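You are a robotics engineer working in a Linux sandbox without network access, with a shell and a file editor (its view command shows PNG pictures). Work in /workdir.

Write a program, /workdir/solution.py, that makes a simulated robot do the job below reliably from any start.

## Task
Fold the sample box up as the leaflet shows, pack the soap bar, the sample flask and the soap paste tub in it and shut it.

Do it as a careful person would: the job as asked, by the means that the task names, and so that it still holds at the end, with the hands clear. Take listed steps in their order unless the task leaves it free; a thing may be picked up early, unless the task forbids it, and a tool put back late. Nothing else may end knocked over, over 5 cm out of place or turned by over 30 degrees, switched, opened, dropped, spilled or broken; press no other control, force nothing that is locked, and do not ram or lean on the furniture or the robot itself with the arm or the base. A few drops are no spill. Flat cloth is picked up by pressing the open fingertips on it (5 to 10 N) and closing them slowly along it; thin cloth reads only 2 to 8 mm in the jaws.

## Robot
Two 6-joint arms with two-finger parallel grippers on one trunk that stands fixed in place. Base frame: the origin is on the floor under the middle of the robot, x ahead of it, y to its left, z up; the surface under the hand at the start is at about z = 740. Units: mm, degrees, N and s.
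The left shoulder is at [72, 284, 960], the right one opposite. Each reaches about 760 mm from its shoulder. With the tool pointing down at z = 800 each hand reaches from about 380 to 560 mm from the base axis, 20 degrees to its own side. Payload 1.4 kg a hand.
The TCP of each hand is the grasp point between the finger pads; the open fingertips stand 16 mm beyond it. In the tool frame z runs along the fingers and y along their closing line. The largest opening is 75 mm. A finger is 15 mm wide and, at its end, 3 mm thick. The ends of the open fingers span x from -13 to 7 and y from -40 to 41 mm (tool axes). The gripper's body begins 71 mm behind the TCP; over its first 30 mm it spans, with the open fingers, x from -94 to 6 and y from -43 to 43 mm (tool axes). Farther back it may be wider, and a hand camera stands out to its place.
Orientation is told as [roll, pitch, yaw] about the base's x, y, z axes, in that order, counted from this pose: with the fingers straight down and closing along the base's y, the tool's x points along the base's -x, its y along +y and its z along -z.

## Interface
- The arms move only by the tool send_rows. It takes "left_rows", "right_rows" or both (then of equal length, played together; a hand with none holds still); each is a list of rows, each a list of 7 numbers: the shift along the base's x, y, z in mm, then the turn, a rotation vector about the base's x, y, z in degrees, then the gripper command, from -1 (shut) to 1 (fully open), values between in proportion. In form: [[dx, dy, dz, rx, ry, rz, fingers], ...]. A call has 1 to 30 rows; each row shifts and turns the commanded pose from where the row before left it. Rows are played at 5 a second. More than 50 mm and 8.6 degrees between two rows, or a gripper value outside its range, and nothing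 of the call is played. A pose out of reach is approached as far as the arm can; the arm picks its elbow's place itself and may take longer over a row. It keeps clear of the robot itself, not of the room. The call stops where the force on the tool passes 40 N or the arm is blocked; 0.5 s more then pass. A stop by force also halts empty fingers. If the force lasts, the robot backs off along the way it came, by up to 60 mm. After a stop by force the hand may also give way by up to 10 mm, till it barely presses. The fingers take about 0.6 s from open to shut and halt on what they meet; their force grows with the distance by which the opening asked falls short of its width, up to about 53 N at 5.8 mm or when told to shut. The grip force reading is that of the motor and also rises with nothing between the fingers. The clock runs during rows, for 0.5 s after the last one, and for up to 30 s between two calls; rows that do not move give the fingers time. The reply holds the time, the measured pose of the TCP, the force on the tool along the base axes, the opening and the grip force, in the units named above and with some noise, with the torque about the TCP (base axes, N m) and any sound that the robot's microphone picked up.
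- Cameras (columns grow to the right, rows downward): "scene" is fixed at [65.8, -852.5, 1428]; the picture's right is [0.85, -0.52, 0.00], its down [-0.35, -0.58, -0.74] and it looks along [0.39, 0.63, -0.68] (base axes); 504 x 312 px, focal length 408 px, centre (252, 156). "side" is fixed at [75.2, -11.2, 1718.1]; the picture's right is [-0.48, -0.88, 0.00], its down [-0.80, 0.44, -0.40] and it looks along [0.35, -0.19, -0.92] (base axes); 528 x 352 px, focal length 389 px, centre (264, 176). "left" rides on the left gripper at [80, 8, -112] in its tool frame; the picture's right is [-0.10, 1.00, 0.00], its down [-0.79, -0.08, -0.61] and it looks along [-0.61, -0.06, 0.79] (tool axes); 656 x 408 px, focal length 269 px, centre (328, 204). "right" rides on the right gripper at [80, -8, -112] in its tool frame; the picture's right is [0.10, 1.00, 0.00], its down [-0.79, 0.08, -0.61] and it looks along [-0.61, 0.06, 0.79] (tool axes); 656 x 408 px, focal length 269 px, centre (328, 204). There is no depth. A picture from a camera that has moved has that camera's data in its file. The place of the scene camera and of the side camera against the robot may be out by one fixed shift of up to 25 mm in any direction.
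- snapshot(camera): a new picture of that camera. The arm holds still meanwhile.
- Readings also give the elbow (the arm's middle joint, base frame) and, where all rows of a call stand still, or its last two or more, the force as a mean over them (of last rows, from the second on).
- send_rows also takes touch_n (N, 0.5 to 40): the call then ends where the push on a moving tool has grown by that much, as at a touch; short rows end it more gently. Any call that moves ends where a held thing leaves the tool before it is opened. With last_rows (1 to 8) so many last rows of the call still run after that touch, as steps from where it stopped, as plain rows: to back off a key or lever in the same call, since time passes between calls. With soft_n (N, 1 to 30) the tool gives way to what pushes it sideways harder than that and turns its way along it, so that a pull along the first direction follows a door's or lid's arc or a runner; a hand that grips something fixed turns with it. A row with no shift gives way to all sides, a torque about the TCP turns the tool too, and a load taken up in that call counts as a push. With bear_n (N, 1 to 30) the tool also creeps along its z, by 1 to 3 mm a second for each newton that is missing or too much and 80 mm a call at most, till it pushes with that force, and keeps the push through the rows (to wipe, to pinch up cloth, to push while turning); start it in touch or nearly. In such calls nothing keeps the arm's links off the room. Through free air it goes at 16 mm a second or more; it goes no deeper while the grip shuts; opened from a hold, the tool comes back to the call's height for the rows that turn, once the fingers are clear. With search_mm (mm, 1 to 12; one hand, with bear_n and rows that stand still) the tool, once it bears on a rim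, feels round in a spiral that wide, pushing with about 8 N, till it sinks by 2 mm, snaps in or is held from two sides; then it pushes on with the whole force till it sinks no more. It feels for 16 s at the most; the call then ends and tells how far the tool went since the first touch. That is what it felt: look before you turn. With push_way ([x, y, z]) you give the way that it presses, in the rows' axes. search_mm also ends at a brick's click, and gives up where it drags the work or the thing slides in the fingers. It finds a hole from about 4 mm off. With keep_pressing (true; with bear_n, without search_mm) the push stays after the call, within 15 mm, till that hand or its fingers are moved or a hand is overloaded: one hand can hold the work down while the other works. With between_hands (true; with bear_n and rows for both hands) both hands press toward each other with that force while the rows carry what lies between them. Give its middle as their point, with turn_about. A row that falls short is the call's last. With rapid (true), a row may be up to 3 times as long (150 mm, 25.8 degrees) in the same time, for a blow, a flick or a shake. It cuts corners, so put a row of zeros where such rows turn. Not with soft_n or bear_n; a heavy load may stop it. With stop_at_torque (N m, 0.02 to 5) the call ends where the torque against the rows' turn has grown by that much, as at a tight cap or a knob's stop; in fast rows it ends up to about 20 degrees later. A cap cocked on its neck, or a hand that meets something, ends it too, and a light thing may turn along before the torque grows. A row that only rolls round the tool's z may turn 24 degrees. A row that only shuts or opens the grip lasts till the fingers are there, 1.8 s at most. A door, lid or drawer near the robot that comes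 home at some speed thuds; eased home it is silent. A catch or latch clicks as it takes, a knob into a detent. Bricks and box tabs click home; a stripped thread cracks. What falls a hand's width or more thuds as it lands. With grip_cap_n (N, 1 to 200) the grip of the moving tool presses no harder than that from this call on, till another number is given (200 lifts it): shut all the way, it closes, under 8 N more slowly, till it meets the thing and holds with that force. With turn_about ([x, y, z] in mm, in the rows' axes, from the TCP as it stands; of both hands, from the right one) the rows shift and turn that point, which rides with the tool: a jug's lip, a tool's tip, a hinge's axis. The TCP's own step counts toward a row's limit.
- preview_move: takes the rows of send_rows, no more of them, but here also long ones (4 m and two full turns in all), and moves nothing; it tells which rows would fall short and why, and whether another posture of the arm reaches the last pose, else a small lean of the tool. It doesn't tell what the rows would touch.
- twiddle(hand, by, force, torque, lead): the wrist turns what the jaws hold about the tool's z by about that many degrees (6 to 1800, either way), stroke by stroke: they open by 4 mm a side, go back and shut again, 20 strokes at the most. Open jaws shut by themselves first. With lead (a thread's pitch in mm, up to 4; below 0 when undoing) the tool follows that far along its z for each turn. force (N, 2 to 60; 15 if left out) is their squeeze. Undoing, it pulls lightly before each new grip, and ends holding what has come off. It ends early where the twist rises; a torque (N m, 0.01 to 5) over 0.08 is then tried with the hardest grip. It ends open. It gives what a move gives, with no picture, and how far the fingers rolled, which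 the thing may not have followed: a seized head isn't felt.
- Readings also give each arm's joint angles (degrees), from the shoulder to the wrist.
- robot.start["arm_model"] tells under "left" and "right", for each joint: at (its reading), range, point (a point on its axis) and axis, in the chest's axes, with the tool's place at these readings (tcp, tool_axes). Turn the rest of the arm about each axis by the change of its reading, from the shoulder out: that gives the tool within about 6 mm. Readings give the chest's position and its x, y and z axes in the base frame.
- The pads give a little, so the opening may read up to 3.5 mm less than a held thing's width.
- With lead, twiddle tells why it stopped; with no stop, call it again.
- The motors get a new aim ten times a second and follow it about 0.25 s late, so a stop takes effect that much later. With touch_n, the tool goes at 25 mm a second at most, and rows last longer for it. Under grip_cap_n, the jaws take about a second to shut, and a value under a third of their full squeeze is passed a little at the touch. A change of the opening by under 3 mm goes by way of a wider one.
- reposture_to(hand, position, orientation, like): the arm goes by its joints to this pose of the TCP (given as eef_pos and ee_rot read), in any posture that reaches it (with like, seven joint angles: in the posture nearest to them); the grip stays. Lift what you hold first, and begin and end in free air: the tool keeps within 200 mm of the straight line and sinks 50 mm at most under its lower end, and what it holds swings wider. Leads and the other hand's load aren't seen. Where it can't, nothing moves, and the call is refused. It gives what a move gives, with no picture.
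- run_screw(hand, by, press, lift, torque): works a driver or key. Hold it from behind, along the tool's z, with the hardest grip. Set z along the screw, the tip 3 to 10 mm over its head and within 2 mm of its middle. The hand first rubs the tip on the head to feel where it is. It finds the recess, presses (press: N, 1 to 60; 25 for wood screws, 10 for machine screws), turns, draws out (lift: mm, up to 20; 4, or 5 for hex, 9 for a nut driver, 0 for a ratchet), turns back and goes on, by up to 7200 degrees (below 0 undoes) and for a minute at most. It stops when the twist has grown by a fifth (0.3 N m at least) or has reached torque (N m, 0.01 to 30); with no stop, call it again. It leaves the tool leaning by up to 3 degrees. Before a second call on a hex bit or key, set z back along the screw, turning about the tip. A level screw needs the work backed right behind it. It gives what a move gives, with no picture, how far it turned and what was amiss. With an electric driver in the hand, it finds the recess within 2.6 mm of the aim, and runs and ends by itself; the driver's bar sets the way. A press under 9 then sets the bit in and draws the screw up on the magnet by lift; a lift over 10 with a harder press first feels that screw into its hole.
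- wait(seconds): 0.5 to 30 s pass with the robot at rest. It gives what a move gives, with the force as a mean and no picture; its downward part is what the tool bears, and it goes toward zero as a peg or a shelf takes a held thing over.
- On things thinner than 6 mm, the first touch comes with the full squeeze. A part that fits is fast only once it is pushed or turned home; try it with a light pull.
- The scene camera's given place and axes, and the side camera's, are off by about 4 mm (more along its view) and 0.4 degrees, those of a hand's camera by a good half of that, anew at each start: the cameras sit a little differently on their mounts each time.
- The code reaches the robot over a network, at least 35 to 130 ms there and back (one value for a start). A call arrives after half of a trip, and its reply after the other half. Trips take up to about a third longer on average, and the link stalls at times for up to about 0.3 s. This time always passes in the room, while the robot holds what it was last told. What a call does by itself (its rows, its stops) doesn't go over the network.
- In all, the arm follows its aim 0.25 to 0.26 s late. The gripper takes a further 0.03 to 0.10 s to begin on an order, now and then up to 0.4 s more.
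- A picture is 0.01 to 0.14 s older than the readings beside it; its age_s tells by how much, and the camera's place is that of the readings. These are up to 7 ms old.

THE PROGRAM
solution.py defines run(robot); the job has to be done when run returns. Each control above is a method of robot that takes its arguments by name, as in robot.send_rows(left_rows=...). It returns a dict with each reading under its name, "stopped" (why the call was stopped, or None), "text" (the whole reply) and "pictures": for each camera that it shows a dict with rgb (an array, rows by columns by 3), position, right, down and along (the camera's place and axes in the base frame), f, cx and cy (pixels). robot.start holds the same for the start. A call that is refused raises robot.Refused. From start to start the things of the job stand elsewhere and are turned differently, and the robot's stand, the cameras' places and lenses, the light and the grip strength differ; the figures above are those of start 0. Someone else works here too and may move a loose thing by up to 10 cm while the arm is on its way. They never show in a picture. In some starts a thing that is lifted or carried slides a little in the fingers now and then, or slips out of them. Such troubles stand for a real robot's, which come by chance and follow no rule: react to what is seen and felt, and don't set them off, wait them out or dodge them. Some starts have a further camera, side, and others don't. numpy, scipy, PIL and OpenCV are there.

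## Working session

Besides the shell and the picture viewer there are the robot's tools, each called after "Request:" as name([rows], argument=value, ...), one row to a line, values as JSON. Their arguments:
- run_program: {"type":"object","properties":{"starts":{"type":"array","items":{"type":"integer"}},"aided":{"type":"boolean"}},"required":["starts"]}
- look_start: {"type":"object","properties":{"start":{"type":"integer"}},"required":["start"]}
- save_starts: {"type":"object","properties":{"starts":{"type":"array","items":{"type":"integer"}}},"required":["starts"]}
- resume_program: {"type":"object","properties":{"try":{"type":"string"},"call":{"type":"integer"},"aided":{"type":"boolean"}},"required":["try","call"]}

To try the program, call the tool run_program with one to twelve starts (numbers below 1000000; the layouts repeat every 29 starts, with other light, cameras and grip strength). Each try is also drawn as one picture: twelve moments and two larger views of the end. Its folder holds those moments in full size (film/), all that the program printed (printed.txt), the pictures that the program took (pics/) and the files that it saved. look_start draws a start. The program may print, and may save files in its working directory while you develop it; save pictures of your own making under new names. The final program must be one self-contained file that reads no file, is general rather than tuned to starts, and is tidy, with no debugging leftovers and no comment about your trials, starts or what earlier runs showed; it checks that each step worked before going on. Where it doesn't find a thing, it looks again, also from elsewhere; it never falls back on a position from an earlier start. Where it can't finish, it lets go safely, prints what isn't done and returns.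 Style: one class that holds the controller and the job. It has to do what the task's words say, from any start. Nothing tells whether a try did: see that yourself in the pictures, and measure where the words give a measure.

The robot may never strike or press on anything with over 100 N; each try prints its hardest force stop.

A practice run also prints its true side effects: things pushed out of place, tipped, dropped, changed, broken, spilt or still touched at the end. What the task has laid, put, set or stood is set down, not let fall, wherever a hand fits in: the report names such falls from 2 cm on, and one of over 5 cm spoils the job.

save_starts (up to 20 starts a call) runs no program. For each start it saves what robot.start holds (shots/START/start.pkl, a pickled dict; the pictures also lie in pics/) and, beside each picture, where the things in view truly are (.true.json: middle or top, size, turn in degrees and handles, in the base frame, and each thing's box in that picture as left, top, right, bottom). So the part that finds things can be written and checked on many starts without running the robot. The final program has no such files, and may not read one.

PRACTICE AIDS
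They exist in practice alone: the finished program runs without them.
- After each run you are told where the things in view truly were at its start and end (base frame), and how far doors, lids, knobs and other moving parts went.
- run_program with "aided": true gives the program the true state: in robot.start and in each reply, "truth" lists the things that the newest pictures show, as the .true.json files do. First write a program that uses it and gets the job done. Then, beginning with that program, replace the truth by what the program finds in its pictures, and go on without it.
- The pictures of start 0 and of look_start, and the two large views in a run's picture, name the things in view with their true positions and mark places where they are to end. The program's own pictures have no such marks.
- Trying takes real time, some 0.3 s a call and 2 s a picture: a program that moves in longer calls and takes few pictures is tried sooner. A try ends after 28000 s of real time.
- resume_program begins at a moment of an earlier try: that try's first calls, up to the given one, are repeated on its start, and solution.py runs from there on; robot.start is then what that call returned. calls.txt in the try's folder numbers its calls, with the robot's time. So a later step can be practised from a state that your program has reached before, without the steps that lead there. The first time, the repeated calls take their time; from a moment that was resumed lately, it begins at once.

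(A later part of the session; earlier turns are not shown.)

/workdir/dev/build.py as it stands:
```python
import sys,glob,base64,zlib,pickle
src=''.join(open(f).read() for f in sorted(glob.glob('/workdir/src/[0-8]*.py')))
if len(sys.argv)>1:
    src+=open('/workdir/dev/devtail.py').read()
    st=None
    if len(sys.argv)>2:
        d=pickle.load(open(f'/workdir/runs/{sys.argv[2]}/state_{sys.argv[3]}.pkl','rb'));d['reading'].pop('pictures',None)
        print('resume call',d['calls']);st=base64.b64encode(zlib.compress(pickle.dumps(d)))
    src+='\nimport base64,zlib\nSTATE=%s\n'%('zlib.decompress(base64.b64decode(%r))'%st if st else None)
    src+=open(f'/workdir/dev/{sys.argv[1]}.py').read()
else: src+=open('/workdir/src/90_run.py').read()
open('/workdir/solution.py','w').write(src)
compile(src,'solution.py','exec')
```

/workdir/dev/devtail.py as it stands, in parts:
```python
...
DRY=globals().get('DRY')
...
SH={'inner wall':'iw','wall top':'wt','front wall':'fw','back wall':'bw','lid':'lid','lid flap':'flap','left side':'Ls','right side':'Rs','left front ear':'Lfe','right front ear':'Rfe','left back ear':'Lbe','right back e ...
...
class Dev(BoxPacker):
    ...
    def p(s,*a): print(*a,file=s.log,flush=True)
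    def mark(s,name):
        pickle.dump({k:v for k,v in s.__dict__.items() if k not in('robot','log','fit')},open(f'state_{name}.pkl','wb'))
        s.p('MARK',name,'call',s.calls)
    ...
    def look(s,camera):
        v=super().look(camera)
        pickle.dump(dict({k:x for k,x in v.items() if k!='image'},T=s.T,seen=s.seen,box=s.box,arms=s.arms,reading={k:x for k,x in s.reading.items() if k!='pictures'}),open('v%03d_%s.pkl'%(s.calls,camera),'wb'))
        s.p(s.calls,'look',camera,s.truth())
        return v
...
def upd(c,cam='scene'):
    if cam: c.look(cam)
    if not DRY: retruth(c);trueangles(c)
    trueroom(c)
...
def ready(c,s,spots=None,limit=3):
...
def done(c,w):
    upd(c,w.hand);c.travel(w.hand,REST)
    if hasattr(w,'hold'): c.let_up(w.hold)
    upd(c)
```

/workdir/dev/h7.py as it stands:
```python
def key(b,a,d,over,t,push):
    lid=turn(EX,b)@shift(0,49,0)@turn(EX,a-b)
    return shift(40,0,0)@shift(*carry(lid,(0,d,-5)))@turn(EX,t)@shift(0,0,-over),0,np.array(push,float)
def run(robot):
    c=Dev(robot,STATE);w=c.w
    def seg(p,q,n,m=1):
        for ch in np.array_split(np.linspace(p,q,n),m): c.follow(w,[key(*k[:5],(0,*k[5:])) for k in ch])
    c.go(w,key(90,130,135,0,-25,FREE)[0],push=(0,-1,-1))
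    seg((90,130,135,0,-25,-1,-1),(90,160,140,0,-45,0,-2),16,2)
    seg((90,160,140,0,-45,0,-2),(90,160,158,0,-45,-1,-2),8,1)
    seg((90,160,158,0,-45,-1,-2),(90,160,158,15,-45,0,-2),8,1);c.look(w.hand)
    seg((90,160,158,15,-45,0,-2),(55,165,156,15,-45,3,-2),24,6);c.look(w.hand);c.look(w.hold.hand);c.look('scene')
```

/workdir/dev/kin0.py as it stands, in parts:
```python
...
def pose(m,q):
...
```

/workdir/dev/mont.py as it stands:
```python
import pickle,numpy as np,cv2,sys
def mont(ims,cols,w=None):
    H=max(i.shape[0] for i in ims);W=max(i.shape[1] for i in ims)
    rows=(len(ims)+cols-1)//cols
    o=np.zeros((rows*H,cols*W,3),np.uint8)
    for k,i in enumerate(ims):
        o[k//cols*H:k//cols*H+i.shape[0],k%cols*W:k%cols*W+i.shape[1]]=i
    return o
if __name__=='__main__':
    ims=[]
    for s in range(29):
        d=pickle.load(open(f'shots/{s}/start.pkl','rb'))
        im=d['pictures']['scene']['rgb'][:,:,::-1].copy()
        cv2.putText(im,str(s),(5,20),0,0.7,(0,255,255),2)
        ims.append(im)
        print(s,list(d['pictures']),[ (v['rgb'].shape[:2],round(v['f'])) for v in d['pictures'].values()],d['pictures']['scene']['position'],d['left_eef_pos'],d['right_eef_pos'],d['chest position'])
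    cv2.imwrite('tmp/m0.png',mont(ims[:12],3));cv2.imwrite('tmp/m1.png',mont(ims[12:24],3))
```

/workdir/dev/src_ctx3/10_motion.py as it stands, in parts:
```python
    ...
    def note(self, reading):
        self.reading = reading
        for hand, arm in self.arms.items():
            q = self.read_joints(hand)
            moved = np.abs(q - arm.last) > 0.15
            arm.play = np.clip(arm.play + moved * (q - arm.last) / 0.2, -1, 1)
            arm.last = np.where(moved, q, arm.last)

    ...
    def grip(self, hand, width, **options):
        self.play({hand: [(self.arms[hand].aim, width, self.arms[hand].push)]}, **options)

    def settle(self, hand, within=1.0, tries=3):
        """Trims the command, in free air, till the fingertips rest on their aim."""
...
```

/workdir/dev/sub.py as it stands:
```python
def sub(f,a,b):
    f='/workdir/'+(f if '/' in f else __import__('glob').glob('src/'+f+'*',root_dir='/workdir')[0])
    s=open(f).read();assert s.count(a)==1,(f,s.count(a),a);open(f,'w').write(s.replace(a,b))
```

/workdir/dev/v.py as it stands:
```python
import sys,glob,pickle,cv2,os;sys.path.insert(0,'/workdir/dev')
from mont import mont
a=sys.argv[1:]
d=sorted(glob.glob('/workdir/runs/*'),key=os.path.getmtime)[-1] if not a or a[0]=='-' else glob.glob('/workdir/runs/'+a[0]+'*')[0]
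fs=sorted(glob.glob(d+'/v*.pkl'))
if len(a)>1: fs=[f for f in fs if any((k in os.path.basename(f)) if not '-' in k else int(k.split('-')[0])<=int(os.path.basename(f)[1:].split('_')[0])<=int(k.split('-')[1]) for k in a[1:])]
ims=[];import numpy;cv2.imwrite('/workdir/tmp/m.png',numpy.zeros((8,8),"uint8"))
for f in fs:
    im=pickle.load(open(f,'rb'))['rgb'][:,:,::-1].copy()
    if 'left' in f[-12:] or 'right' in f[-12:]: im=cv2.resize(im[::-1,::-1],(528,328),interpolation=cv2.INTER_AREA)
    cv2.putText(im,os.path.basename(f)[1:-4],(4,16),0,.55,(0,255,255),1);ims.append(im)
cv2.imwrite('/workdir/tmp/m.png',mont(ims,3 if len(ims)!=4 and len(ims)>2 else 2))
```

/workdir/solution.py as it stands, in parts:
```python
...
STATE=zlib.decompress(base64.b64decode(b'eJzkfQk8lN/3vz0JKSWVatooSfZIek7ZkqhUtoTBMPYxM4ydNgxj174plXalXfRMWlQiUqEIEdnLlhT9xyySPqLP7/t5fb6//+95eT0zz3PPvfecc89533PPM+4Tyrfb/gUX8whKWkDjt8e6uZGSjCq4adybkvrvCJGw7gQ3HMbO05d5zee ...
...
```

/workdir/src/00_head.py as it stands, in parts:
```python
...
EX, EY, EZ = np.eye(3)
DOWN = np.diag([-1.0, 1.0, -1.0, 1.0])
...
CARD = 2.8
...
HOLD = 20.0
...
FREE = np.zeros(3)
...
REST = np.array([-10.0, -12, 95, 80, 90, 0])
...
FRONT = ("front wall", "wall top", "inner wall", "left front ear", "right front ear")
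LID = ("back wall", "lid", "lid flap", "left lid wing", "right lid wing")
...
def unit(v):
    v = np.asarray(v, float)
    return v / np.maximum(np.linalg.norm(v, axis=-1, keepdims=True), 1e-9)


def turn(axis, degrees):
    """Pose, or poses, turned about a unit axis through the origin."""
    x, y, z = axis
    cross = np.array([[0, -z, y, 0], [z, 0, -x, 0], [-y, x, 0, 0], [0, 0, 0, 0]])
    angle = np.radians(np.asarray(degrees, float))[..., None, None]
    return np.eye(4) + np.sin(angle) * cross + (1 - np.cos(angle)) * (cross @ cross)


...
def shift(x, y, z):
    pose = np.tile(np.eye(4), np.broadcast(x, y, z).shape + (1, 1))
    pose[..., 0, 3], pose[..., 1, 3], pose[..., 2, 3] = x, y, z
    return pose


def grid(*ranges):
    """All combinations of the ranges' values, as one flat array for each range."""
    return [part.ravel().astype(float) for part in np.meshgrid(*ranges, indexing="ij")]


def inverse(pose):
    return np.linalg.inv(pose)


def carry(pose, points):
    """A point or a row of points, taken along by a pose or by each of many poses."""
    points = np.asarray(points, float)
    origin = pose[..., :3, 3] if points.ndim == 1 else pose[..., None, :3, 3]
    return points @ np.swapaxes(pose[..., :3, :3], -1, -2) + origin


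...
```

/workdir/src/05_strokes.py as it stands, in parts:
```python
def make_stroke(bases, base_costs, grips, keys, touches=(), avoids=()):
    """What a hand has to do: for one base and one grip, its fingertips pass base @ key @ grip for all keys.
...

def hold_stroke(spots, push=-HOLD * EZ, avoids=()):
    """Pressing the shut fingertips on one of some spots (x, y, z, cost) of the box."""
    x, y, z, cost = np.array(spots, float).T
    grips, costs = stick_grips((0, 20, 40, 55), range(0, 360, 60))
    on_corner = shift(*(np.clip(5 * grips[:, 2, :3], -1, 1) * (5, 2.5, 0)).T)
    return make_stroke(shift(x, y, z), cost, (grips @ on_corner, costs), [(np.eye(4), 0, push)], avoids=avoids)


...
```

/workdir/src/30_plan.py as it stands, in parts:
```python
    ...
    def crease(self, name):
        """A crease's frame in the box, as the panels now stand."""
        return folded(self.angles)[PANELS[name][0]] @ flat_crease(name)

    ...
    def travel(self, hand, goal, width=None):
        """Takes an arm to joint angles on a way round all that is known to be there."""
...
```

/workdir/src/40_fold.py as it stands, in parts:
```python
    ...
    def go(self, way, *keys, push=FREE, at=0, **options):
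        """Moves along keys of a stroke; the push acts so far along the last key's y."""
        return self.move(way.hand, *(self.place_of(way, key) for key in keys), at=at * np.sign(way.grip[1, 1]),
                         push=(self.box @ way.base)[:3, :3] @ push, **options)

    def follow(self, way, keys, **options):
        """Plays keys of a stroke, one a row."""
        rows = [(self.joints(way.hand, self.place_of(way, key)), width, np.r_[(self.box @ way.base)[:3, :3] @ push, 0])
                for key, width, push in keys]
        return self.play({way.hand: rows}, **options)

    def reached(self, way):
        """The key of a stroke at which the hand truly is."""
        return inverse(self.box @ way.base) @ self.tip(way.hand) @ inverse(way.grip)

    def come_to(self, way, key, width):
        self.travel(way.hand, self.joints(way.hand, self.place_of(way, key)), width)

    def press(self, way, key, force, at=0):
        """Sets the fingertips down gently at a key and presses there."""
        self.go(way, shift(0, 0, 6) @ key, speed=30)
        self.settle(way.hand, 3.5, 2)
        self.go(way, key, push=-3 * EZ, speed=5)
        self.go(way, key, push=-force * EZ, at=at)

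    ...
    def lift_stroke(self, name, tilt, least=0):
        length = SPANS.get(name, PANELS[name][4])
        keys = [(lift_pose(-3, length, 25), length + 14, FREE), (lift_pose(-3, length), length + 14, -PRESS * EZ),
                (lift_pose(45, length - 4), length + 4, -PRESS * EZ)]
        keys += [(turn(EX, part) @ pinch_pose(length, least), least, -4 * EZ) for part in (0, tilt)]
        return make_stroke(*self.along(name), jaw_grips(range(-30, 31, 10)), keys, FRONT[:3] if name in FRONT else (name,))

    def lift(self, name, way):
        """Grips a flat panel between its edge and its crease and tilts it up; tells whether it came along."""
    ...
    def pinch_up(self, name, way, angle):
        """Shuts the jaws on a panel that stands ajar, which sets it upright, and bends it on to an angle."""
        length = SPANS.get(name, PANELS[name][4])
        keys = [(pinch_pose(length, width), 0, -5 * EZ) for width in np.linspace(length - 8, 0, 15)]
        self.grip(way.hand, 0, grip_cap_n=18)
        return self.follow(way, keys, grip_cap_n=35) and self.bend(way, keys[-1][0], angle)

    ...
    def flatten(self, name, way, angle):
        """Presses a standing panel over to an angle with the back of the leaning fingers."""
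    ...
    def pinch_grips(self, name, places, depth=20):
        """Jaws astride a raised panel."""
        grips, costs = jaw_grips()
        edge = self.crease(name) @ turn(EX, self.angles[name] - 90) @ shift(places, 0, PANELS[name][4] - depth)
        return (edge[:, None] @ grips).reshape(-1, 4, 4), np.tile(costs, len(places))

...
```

Request:
resume_program(try="074_start18", call=479, aided=true)

```text
start 18: the program ran to its end; ended at 1261 s after 15 calls; force stops 0; side effects: sample box roll is still touched; sample box lid is still touched; picture: runs/076_start18/film.png
truly, at the start (base frame, mm): sample box middle [424.0, 93.0, 741.0], turned 34.0 degrees; soap bar middle [553.0, -139.0, 751.0], turned -49.0 degrees; sample box inside top [423.0, 94.0, 743.0], turned 34.0 degrees; sample flask middle [683.0, -185.0, 750.0], turned 19.0 degrees; soap paste tub middle [652.0, -53.0, 750.0], turned 60.0 degrees; sample box left back ear middle [269.0, 117.0, 741.0], turned to 0.0 degrees (shut 90.0, open 0.0); sample box back wall middle [365.0, 181.0, 741.0], turned to -0.0 degrees (shut 90.0, open 0.0); sample box left side middle [328.0, 29.0, 741.0], turned to 0.0 degrees (shut 90.0, open 0.0); sample box left lid wing middle [220.0, 209.0, 741.0], turned to 0.0 degrees (shut 90.0, open 0.0); sample box left front ear middle [388.0, -61.0, 741.0], turned to -0.0 degrees (shut 90.0, open 0.0); sample box lid middle [309.0, 265.0, 741.0], turned to 0.0 degrees (shut 90.0, open 0.0); sample box front wall middle [483.0, 5.0, 741.0], turned to -0.0 degrees (shut 90.0, open 0.0); sample box right back ear middle [462.0, 245.0, 741.0], turned to 0.0 degrees (shut 90.0, open 0.0); sample box right side middle [521.0, 157.0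, 741.0], turned to 0.0 degrees (shut 90.0, open 0.0); sample box wall top middle [499.0, -19.0, 741.0], turned to -0.0 degrees (shut 90.0, open 0.0); sample box right lid wing middle [396.0, 327.0, 741.0], turned to 0.0 degrees (shut 90.0, open 0.0)
truly, at the end (base frame, mm): sample box middle [362.0, 100.0, 741.0], turned 20.0 degrees; soap bar middle [553.0, -139.0, 751.0], turned -49.0 degrees; sample flask middle [683.0, -185.0, 750.0], turned 19.0 degrees; soap paste tub middle [652.0, -53.0, 750.0], turned 60.0 degrees; sample box lid middle [360.0, 106.0, 797.0], turned to 86.0 degrees (shut 90.0, open 0.0); sample box lid flap middle [385.0, 37.0, 783.0], turned to 103.1 degrees (shut 90.0, open 0.0); sample box wall top middle [389.0, 27.0, 790.0], turned to 90.5 degrees (shut 90.0, open 0.0); sample box right lid wing middle [443.0, 131.0, 778.0], turned to 91.4 degrees (shut 90.0, open 0.0); sample box right side middle [448.0, 132.0, 766.0], turned to 89.4 degrees (shut 90.0, open 0.0); sample box front wall middle [390.0, 24.0, 766.0], turned to 90.5 degrees (shut 90.0, open 0.0); sample box left lid wing middle [283.0, 72.0, 778.0], turned to 99.0 degrees (shut 90.0, open 0.0); sample box left side middle [276.0, 68.0, 766.0], turned to 89.3 degrees (shut 90.0, open 0.0); sample box right back ear middle [395.0, 196.0, 766.0], turned to 89.5 degrees (shut 90.0, open 0.0); sample box back wall middle [334.0, 177.0, 766.0], turned to 89.3 degrees (shut 90.0, open 0.0); box folding leaflet middle [584.0, 322.0, 873.0], turned -45.0 degrees
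truly, parts that move: sample box left back ear turns from 90 (shut) to 0 (open) degrees: 0 at the start, 0 to 90 on the way, 89.5 at the end; sample box back wall turns from 90 (shut) to 0 (open) degrees: -0 at the start, -0 to 90.5 on the way, 89.3 at the end; sample box left side turns from 90 (shut) to 0 (open) degrees: 0 at the start, 0 to 89.3 on the way, 89.3 at the end; sample box left lid wing turns from 90 (shut) to 0 (open) degrees: 0 at the start, 0 to 99 on the way, 99 at the end; sample box left front ear turns from 90 (shut) to 0 (open) degrees: -0 at the start, -0 to -0 on the way, -0 at the end; sample box lid turns from 90 (shut) to 0 (open) degrees: 0 at the start, 0 to 86 on the way, 86 at the end; sample box front wall turns from 90 (shut) to 0 (open) degrees: -0 at the start, -0 to 90.5 on the way, 90.5 at the end; sample box right back ear turns from 90 (shut) to 0 (open) degrees: 0 at the start, 0 to 90 on the way, 89.5 at the end
```

```bash
cd /workdir; dev/l | cut -c1-130;python3 dev/v.py - 450-999
```

```text
/workdir/runs/076_start18
480 1243.4 L aim[40 -1 157] e[-1.3 1.7 -0.4] F[-5 1 0] w0.0 g40 Lbe=90 Rbe=90 lid=39
481 1245.6 L aim[40 -27 135] e[-1.1 4.5 -1.9] F[-1 0 3] w0.0 g40 lid=52
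482 1247.9 L aim[40 -48 103] e[-0.5 6.7 -8.1] F[0 0 3] w0.0 g40 lid=71
483 1250.2 L aim[40 -65 109] e[-1.2 5.9 -6.] F[-3 3 2] w0.0 g40 lid=70
484 1252.4 L aim[40 -76 99] e[-0.5 8.4 -7.4] F[-2 3 2] w0.0 g40 lid=76
485 look left 
486 1253.9 L aim[40 -72 97] e[-1.3 6.1 -7.1] F[0 -1 3] w0.0 g40 wt=91
487 1255.3 L aim[40 -68 94] e[0.3 5.6 -5.8] F[-1 -1 3] w0.0 g40 bw=90
488 1256.7 L aim[40 -63 90] e[-3.3 9.6 -9.7] F[0 -1 4] w0.0 g40 lid=79
489 1258.1 L aim[40 -59 86] e[-3.2 9.2 -9.] F[-1 -1 3] w0.0 g40 lid=80
490 1259.5 L aim[40 -54 81] e[-3.6 11. -11.2] F[0 -1 2] w0.0 g40 lid=83
491 1261.0 L aim[40 -50 76] e[-4.5 12.3 -12.] F[-1 -1 3] w0.0 g39 bw=89 lid=86
492 look left 
493 look right 
494 look scene 
```

```bash
cd /workdir; python3 - <<'E'
s=open('dev/h7.py').read()
a=s.index("    seg((90,130,135")
s=s[:a]+'''    seg((90,130,135,0,-25,-1,-1),(90,148,140,0,-45,-1,-1),16,2)
    seg((90,148,140,0,-45,-1,-1),(90,148,175,0,-45,-3,-1),12,2)
    seg((90,148,175,0,-45,-3,-1),(90,148,168,22,-40,-2,-1),8,1);c.look(w.hand)
    seg((90,148,168,22,-40,-2,-1),(55,150,156,22,-35,2,-1),24,6);c.look(w.hand);c.look(w.hold.hand);c.look('scene')
'''
open('dev/h7.py','w').write(s)
E
python3 dev/build.py h7 074_start18 half; python3 dev/dry.py 18
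```

```text
resume call 479
dry ok 0s
```

Request:
resume_program(try="074_start18", call=479, aided=true)

```text
start 18: the program ran to its end; ended at 1263 s after 16 calls; force stops 0; side effects: sample box roll is still touched; sample box lid is still touched; picture: runs/077_start18/film.png
truly, at the start (base frame, mm): sample box middle [424.0, 93.0, 741.0], turned 34.0 degrees; soap bar middle [553.0, -139.0, 751.0], turned -49.0 degrees; sample box inside top [423.0, 94.0, 743.0], turned 34.0 degrees; sample flask middle [683.0, -185.0, 750.0], turned 19.0 degrees; soap paste tub middle [652.0, -53.0, 750.0], turned 60.0 degrees; sample box left back ear middle [269.0, 117.0, 741.0], turned to 0.0 degrees (shut 90.0, open 0.0); sample box back wall middle [365.0, 181.0, 741.0], turned to -0.0 degrees (shut 90.0, open 0.0); sample box left side middle [328.0, 29.0, 741.0], turned to 0.0 degrees (shut 90.0, open 0.0); sample box left lid wing middle [220.0, 209.0, 741.0], turned to 0.0 degrees (shut 90.0, open 0.0); sample box left front ear middle [388.0, -61.0, 741.0], turned to -0.0 degrees (shut 90.0, open 0.0); sample box lid middle [309.0, 265.0, 741.0], turned to 0.0 degrees (shut 90.0, open 0.0); sample box front wall middle [483.0, 5.0, 741.0], turned to -0.0 degrees (shut 90.0, open 0.0); sample box right back ear middle [462.0, 245.0, 741.0], turned to 0.0 degrees (shut 90.0, open 0.0); sample box right side middle [521.0, 157.0, 741.0], turned to 0.0 degrees (shut 90.0, open 0.0); sample box wall top middle [499.0, -19.0, 741.0], turned to -0.0 degrees (shut 90.0, open 0.0); sample box right lid wing middle [396.0, 327.0, 741.0], turned to 0.0 degrees (shut 90.0, open 0.0)
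truly, at the end (base frame, mm): sample box middle [362.0, 100.0, 741.0], turned 20.0 degrees; soap bar middle [553.0, -139.0, 751.0], turned -49.0 degrees; sample box inside top [361.0, 102.0, 743.0], turned 20.0 degrees; sample flask middle [683.0, -185.0, 750.0], turned 19.0 degrees; soap paste tub middle [652.0, -53.0, 750.0], turned 60.0 degrees; sample box lid flap middle [376.0, 62.0, 865.0], turned to 103.2 degrees (shut 90.0, open 0.0); sample box wall top middle [389.0, 28.0, 790.0], turned to 90.5 degrees (shut 90.0, open 0.0); sample box front wall middle [390.0, 24.0, 766.0], turned to 90.5 degrees (shut 90.0, open 0.0); sample box inner wall middle [388.0, 31.0, 766.0], turned to 88.6 degrees (shut 90.0, open 0.0); sample box left side middle [276.0, 69.0, 766.0], turned to 89.4 degrees (shut 90.0, open 0.0); sample box left lid wing middle [278.0, 85.0, 824.0], turned to 98.7 degrees (shut 90.0, open 0.0); sample box right lid wing middle [438.0, 144.0, 824.0], turned to 91.0 degrees (shut 90.0, open 0.0); sample box lid middle [352.0, 127.0, 837.0], turned to 61.1 degrees (shut 90.0, open 0.0); sample box right side middle [448.0, 132.0, 766.0], turned to 89.4 degrees (shut 90.0, open 0.0); sample box left back ear middle [274.0, 152.0, 766.0], turned to 89.0 degrees (shut 90.0, open 0.0); sample box right back ear middle [395.0, 196.0, 766.0], turned to 89.0 degrees (shut 90.0, open 0.0)
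truly, parts that move: sample box left back ear turns from 90 (shut) to 0 (open) degrees: 0 at the start, 0 to 90 on the way, 89 at the end; sample box back wall turns from 90 (shut) to 0 (open) degrees: -0 at the start, -0 to 90.5 on the way, 81.4 at the end; sample box left side turns from 90 (shut) to 0 (open) degrees: 0 at the start, 0 to 89.4 on the way, 89.4 at the end; sample box left lid wing turns from 90 (shut) to 0 (open) degrees: 0 at the start, 0 to 99 on the way, 98.7 at the end; sample box left front ear turns from 90 (shut) to 0 (open) degrees: -0 at the start, -0 to -0 on the way, -0 at the end; sample box lid turns from 90 (shut) to 0 (open) degrees: 0 at the start, 0 to 61.2 on the way, 61.1 at the end; sample box front wall turns from 90 (shut) to 0 (open) degrees: -0 at the start, -0 to 90.5 on the way, 90.5 at the end; sample box right back ear turns from 90 (shut) to 0 (open) degrees: 0 at the start, 0 to 90 on the way, 89 at the end
```

```bash
cd /workdir; dev/l | cut -c1-130;python3 dev/v.py - 450-999
```

```text
/workdir/runs/077_start18
480 1243.4 L aim[40 -1 157] e[-1.3 1.7 -0.4] F[-5 1 0] w0.0 g40 Lbe=90 Rbe=90 lid=39
481 1245.6 L aim[40 -18 145] e[-1. 3.8 -2.7] F[-2 0 2] w0.0 g40 box(362 100 742 y20 t0) lid=47
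482 1247.8 L aim[40 -35 129] e[-0.4 4.3 -3.6] F[-1 1 3] w0.0 g40 lid=57
483 1249.7 L aim[40 -48 137] e[0.3 1.5 -0.1] F[-3 3 1] w0.0 g40 lid=56 wt=91
484 1251.5 L aim[40 -64 147] e[1.1 -3.2 4.5] F[-3 3 1] w0.0 g40 box(362 100 741 y20 t0) bw=90 lid=46
485 1253.7 L aim[40 -72 127] e[1.4 -5.8 9.1] F[-2 2 3] w0.0 g40 lid=53
486 look left 
487 1255.2 L aim[40 -67 125] e[1.9 -7.2 9.5] F[0 -3 1] w0.0 g40 Lbe=89 Rbe=89 bw=86 lid=58
488 1256.7 L aim[40 -61 122] e[1.4 -7.8 11.4] F[4 -5 3] w0.0 g40 bw=82 lid=61
489 1258.1 L aim[40 -54 119] e[1.7 -12. 14.2] F[2 -6 3] w0.0 g40 
490 1259.5 L aim[40 -48 115] e[2.7 -14.3 18.] F[1 -6 3] w0.0 g40 
491 1260.9 L aim[40 -42 111] e[3. -17.8 22.4] F[2 -7 4] w0.0 g39 
492 1262.3 L aim[40 -36 106] e[2.5 -21.5 26.1] F[-1 -9 7] w0.0 g40 bw=81
493 look left 
494 look right 
495 look scene 
```

View /workdir/tmp/m.png

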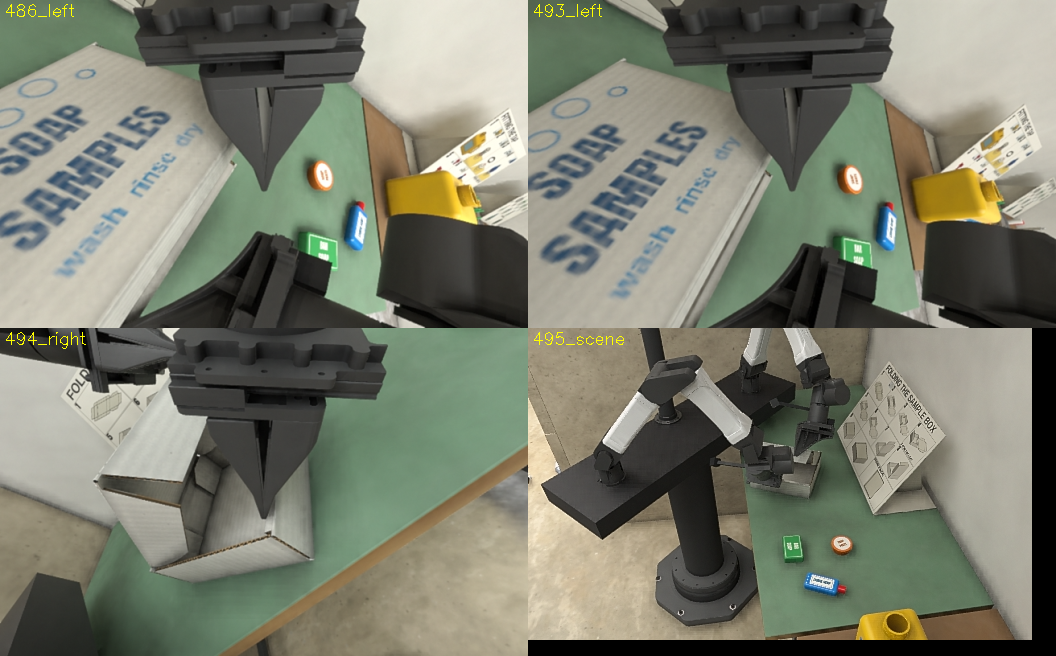

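```bash
cd /workdir
cat > src/48_lid.py <<'E'
    def open_key(self, angle):
        return self.crease("back wall") @ turn(EX, angle - self.angles["back wall"]) @ inverse(self.crease("back wall"))

    def open_stroke(self, name, angle):
        keys = [(shift(0, 0, 30), 30, FREE)] + [(self.open_key(part), 30, FREE) for part in np.linspace(0, angle, 3)]
        keys.append((self.open_key(angle / 2) @ shift(0, 0, 40), 30, FREE))
        return make_stroke([np.eye(4)], [0], self.pinch_grips(name, (-15, 15)), keys, LID)

    def raise_lid(self, way, angle):
        self.come_to(way, shift(0, 0, 30), 30)
        self.go(way, np.eye(4), speed=40)
        self.grip(way.hand, 0, grip_cap_n=30)
        self.go(way, *(self.open_key(part) for part in np.linspace(0, angle, 7)), push=1.5 * EZ)
        self.note(self.robot.wait(seconds=10))
        self.go(way, *(self.open_key(part) for part in np.linspace(angle, angle / 2, 4)))
        self.grip(way.hand, 30, grip_cap_n=200)
        self.go(way, self.open_key(angle / 2) @ shift(0, 0, 40))

    @staticmethod
    def lid_key(angle):
        """A key with the shut fingers behind the lid, which stands at an angle to the table."""
        wall = min(angle, 90)
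        lid = turn(EX, wall) @ shift(0, 49, 0) @ turn(EX, angle - wall)
        tip = carry(lid, (0, 153, -3.5)) - carry(turn(EX, max(70, angle)), np.interp(angle, (90, 140), (40, 60)) * EY)
        push = carry(turn(EX, np.interp(angle, (20, 60, 100, 160), (70, 70, 100, 170))), np.interp(angle, (60, 135), (1.5, 2.2)) * EZ)
        return shift(*tip) @ turn(EX, np.interp(angle, (90, 150), (-35, -25))), 0, push

    def shut_stroke(self):
        lean, yaw = grid(range(-30, 31, 15), range(0, 181, 30))
        grips = turn(EY, lean) @ turn(EZ, yaw) @ DOWN, (lean / 30) ** 2
        keys = [(shift(0, 30, 10) @ self.lid_key(22)[0], 0, FREE)] + [self.lid_key(angle) for angle in (22, 55, 90, 130, 157)]
        keys.append((shift(0, 8, 2) @ turn(EX, -25), 0, -HOLD * EZ))
        return make_stroke([self.crease("back wall")], [0], grips, keys, LID + ("left back ear", "right back ear"))

    def tuck_stroke(self):
        tilt, lean, yaw = grid((35, 50), range(-45, 46, 15), range(180, 361, 30))
        grips = on_corner(turn(EX, tilt) @ turn(EY, lean) @ turn(EZ, yaw) @ DOWN), (lean / 30) ** 2 + (tilt / 50) ** 2
        keys = [(np.eye(4), 0, (0, 3, -18)), (shift(0, -30, 70), 0, FREE), (shift(0, 10, 25), 0, 9 * EY)]
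        return make_stroke([shift(0, -79, 52)], [0], grips, keys, LID + FRONT)

    def shut_lid(self, way, reach):
        hold = way.hold
        self.come_to(way, shift(0, 30, 10) @ self.lid_key(22)[0], 0)
        self.go(way, self.lid_key(22)[0])
        self.follow(way, [self.lid_key(angle) for angle in np.arange(22, 143, 2)])
        self.go(hold)
        self.go(hold, shift(0, -30, 20), shift(0, -40, 90))
        self.follow(way, [self.lid_key(angle) for angle in np.arange(143, 157)])
        self.settle(way.hand, 2.5)
        self.look(hold.hand)
        self.mark("half")

        def touch(v, z):
            return shift(*((0, v, z) - hold.base[:3, 3] - tip_corner(hold.grip, (0, 1, -0.6))) * (0, 1, 1))

        self.go(hold, touch(-82, 135), touch(-82, 110), speed=40)
        self.settle(hold.hand, 2)
        self.go(hold, touch(-82, 90), push=(0, 0.5, -1.2), speed=20)
        stand = shift(0, 2.5, -CARD / 2) @ turn(EX, -25)
        stand = shift(0, -tip_corner(stand @ way.grip, -EY)[1] + 2.5, -tip_corner(stand @ way.grip, -EZ)[2] - CARD / 2) @ stand
        self.go(way, shift(0, 10, 20) @ self.lid_key(157)[0], shift(0, 15, 80) @ stand, shift(0, 6, 20) @ stand)
        self.press(way, stand, HOLD)
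        self.look(hold.hand)
        self.mark("backed")
        back = tip_corner(self.reached(way) @ way.grip, -EY)[1] - CARD / 2
        self.p("=back", back)
        force = 7
        self.go(hold, touch(back - 75, 84), touch(back - 65 + reach, 80), push=(0, force, -2), speed=8)
        for _ in range(4):
            miss = touch(back - 65 + reach, 80)[1, 3] - self.reached(hold)[1, 3]
            if miss < 1:
                break
            force += min(0.3 * miss + 0.3, 2)
            self.go(hold, push=(0, force, -2))
        self.look(hold.hand)
        for z in (72, 64, 56):
            self.go(hold, touch(back - 68 + reach, z), push=(0, force - 1, -1.5), speed=12)
        self.go(hold, shift(0, -3, 4), speed=10)
        self.look(hold.hand)
        self.mark("tucked")
        self.go(hold, shift(0, -12, 10), shift(0, -12, 50), shift(0, 25, 50))
        self.go(hold, shift(0, 25, 0), push=-4 * EZ, speed=20)
        self.go(hold, push=-12 * EZ)
        self.note(self.robot.wait(seconds=20))
        self.go(hold)
        self.go(hold, shift(0, 25, 40), speed=30)
        self.go(way)
        self.go(way, shift(0, 25, 70) @ stand)

E
python3 - <<'E'
exec(open('dev/sub.py').read())
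sub('05','''    on_corner = shift(*(np.clip(5 * grips[:, 2, :3], -1, 1) * (5, 2.5, 0)).T)
''','')
sub('05','grips @ on_corner','on_corner(grips)')
sub('05','def hold_stroke(','''def tip_corner(pose, direction):
    """The corner of the shut fingertips that stands out farthest in a direction."""
    return pose[..., :3, 3] + (pose[..., :3, :3] * (np.clip(5 * (direction @ pose[..., :3, :3]), -1, 1) * (5.5, 3, 0))[..., None, :]).sum(-1)


def on_corner(grips):
    return shift(*-tip_corner(grips, -EZ).T) @ grips


def hold_stroke(''')
sub('48','(0, 1, -0.6)','unit((0, 1, -0.3))')
E
cat > dev/h6.py <<'E'
def run(robot):
    c=Dev(robot,STATE);upd(c)
    for n in ('right lid wing','left lid wing'):
      if c.angles[n]<88:
        w=ready(c,c.lift_stroke(n,50),None,3);c.come_to(w,shift(0,0,60),0);c.flatten(n,w,152);done(c,w);c.mark('flat')
    n='lid flap'
    if c.angles[n]<30:
        w=ready(c,c.lift_stroke(n,10),None,3);c.lift(n,w);c.pinch_up(n,w,102);done(c,w);c.mark(SH[n])
    if c.angles['back wall']<10:
        w=ready(c,c.open_stroke('right lid wing',65),hold_stroke([(u,v,CARD,0) for u in (-40,0,40) for v in (-20,10)]),4);c.raise_lid(w,65);done(c,w)
        if DRY: c.angles['back wall']=30
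        c.mark('ajar')
    c.w=w=ready(c,c.shut_stroke(),c.tuck_stroke(),5);c.shut_lid(w,0);c.travel(w.hold.hand,REST);del w.hold;done(c,w);c.mark('shut')
    for i in range(3): c.robot.wait(seconds=30);upd(c)
E
python3 dev/build.py h6 071_start18 Rw; python3 dev/dry.py 18; grep -E "^=|way|!!" tmp/dry/log.txt
```

```text
resume call 339
dry ok 4s
  way left cost 0.45 base [ 87.  198.    1.4] z [ 0.  -0.2 -1. ] x [-0.   1.  -0.2]
  way left cost 1.85 base [-87.  222.    1.4] z [ 0.   0.2 -1. ] x [0.  1.  0.2]
=to 2 [-215. -105.    0.]
=moved [0. 0. 0. 0. 0. 0.]
  way left cost 1.31 base [-50.  283.4   1.4] z [-0.2  0.  -1. ] x [-1.   0.   0.2]
=to 112 [-290.    0.  -12.]
=moved [0. 0. 0. 0. 0. 0.]
  way left cost 4.72 base [0. 0. 0.] z [-0.1 -0.6 -0.8] x [-0.1  0.8 -0.6]
  way right cost 1.70 base [-40.  -20.    2.8] z [ 0.3  0.6 -0.8] x [-0.4 -0.7 -0.6]
  way left cost 2.88 base [ 0.  81.5  1.4] z [-0.3  0.  -1. ] x [-1.   0.   0.3]
  way right cost 0.74 base [  0. -79.  52.] z [ 0.3  0.6 -0.8] x [0.  0.8 0.6]
=back 27.895196759516857
```

```bash
cd /workdir; ls; ls src dev runs | head -150; wc -l src/*.py; cat dev/h6.py
```

```text
dev
pics
runs
shots
solution.py
src
start0
tmp
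dev:
a1.py
a2.py
a3.py
a4.py
a5.py
a6.py
a7.py
a8.py
a9.py
blk.py
build.py
devtail.py
dry.py
e1.py
e10.py
e11.py
e2.py
e3.py
e4.py
e5.py
e6.py
e7.py
e8.py
e9.py
f0.py
f1.py
f2.py
f3.py
f4.py
f5.py
f6.py
f7.py
fing.py
fing2.py
fit0.py
fr.py
front_across.txt
front_face.txt
front_tilt.txt
g1.py
g2.py
g3.py
geo0.py
h1.py
h2.py
h3.py
h4.py
h5.py
h6.py
h7.py
k
kin.py
kin0.py
l
lay.py
lib.py
lib0.py
mont.py
mv.py
old_stick.txt
s1.py
s2.py
s3.py
s4.py
s5.py
src_ctx3
sub.py
tables.pkl
true.pkl
v.py
z.py

runs:
003_start0
004_start0
005_start0
006_start5
006_start7
007_start7
008_start7
009_start5
010_start5
011_start5
012_start5
013_start5
014_start5
015_start5
016_start5
017_start5
018_start5
019_start5
020_start7
021_start7
022_start7
023_start7
024_start7
025_start7
026_start4
027_start4
028_start4
029_start3
030_start3
031_start18
032_start18
033_start18
033_start5
034_start18
035_start18
036_start18
037_start18
038_start18
039_start18
040_start18
041_start18
042_start18
043_start18
044_start18
045_start18
046_start18
047_start18
048_start18
049_start18
050_start18
051_start18
052_start18
053_start18
054_start18
055_start18
056_start18
057_start18
058_start18
059_start18
060_start18
061_start18
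062_start18
063_start18
064_start18
065_start18
066_start18
067_start18
068_start18
069_start18
070_start18
071_start18
072_start18
073_start18
074_start18
075_start18
076_start18
  271 src/00_head.py
   68 src/03_vision.py
   73 src/05_strokes.py
    3 src/08_class.py
  152 src/10_motion.py
  187 src/20_calib.py
  118 src/30_plan.py
  157 src/40_fold.py
   48 src/45_front.py
   89 src/48_lid.py
 1166 total
def run(robot):
    c=Dev(robot,STATE);upd(c)
    for n in ('right lid wing','left lid wing'):
      if c.angles[n]<88:
        w=ready(c,c.lift_stroke(n,50),None,3);c.come_to(w,shift(0,0,60),0);c.flatten(n,w,152);done(c,w);c.mark('flat')
    n='lid flap'
    if c.angles[n]<30:
        w=ready(c,c.lift_stroke(n,10),None,3);c.lift(n,w);c.pinch_up(n,w,102);done(c,w);c.mark(SH[n])
    if c.angles['back wall']<10:
        w=ready(c,c.open_stroke('right lid wing',65),hold_stroke([(u,v,CARD,0) for u in (-40,0,40) for v in (-20,10)]),4);c.raise_lid(w,65);done(c,w)
        if DRY: c.angles['back wall']=30
        c.mark('ajar')
    c.w=w=ready(c,c.shut_stroke(),c.tuck_stroke(),5);c.shut_lid(w,0);c.travel(w.hold.hand,REST);del w.hold;done(c,w);c.mark('shut')
    for i in range(3): c.robot.wait(seconds=30);upd(c)
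```

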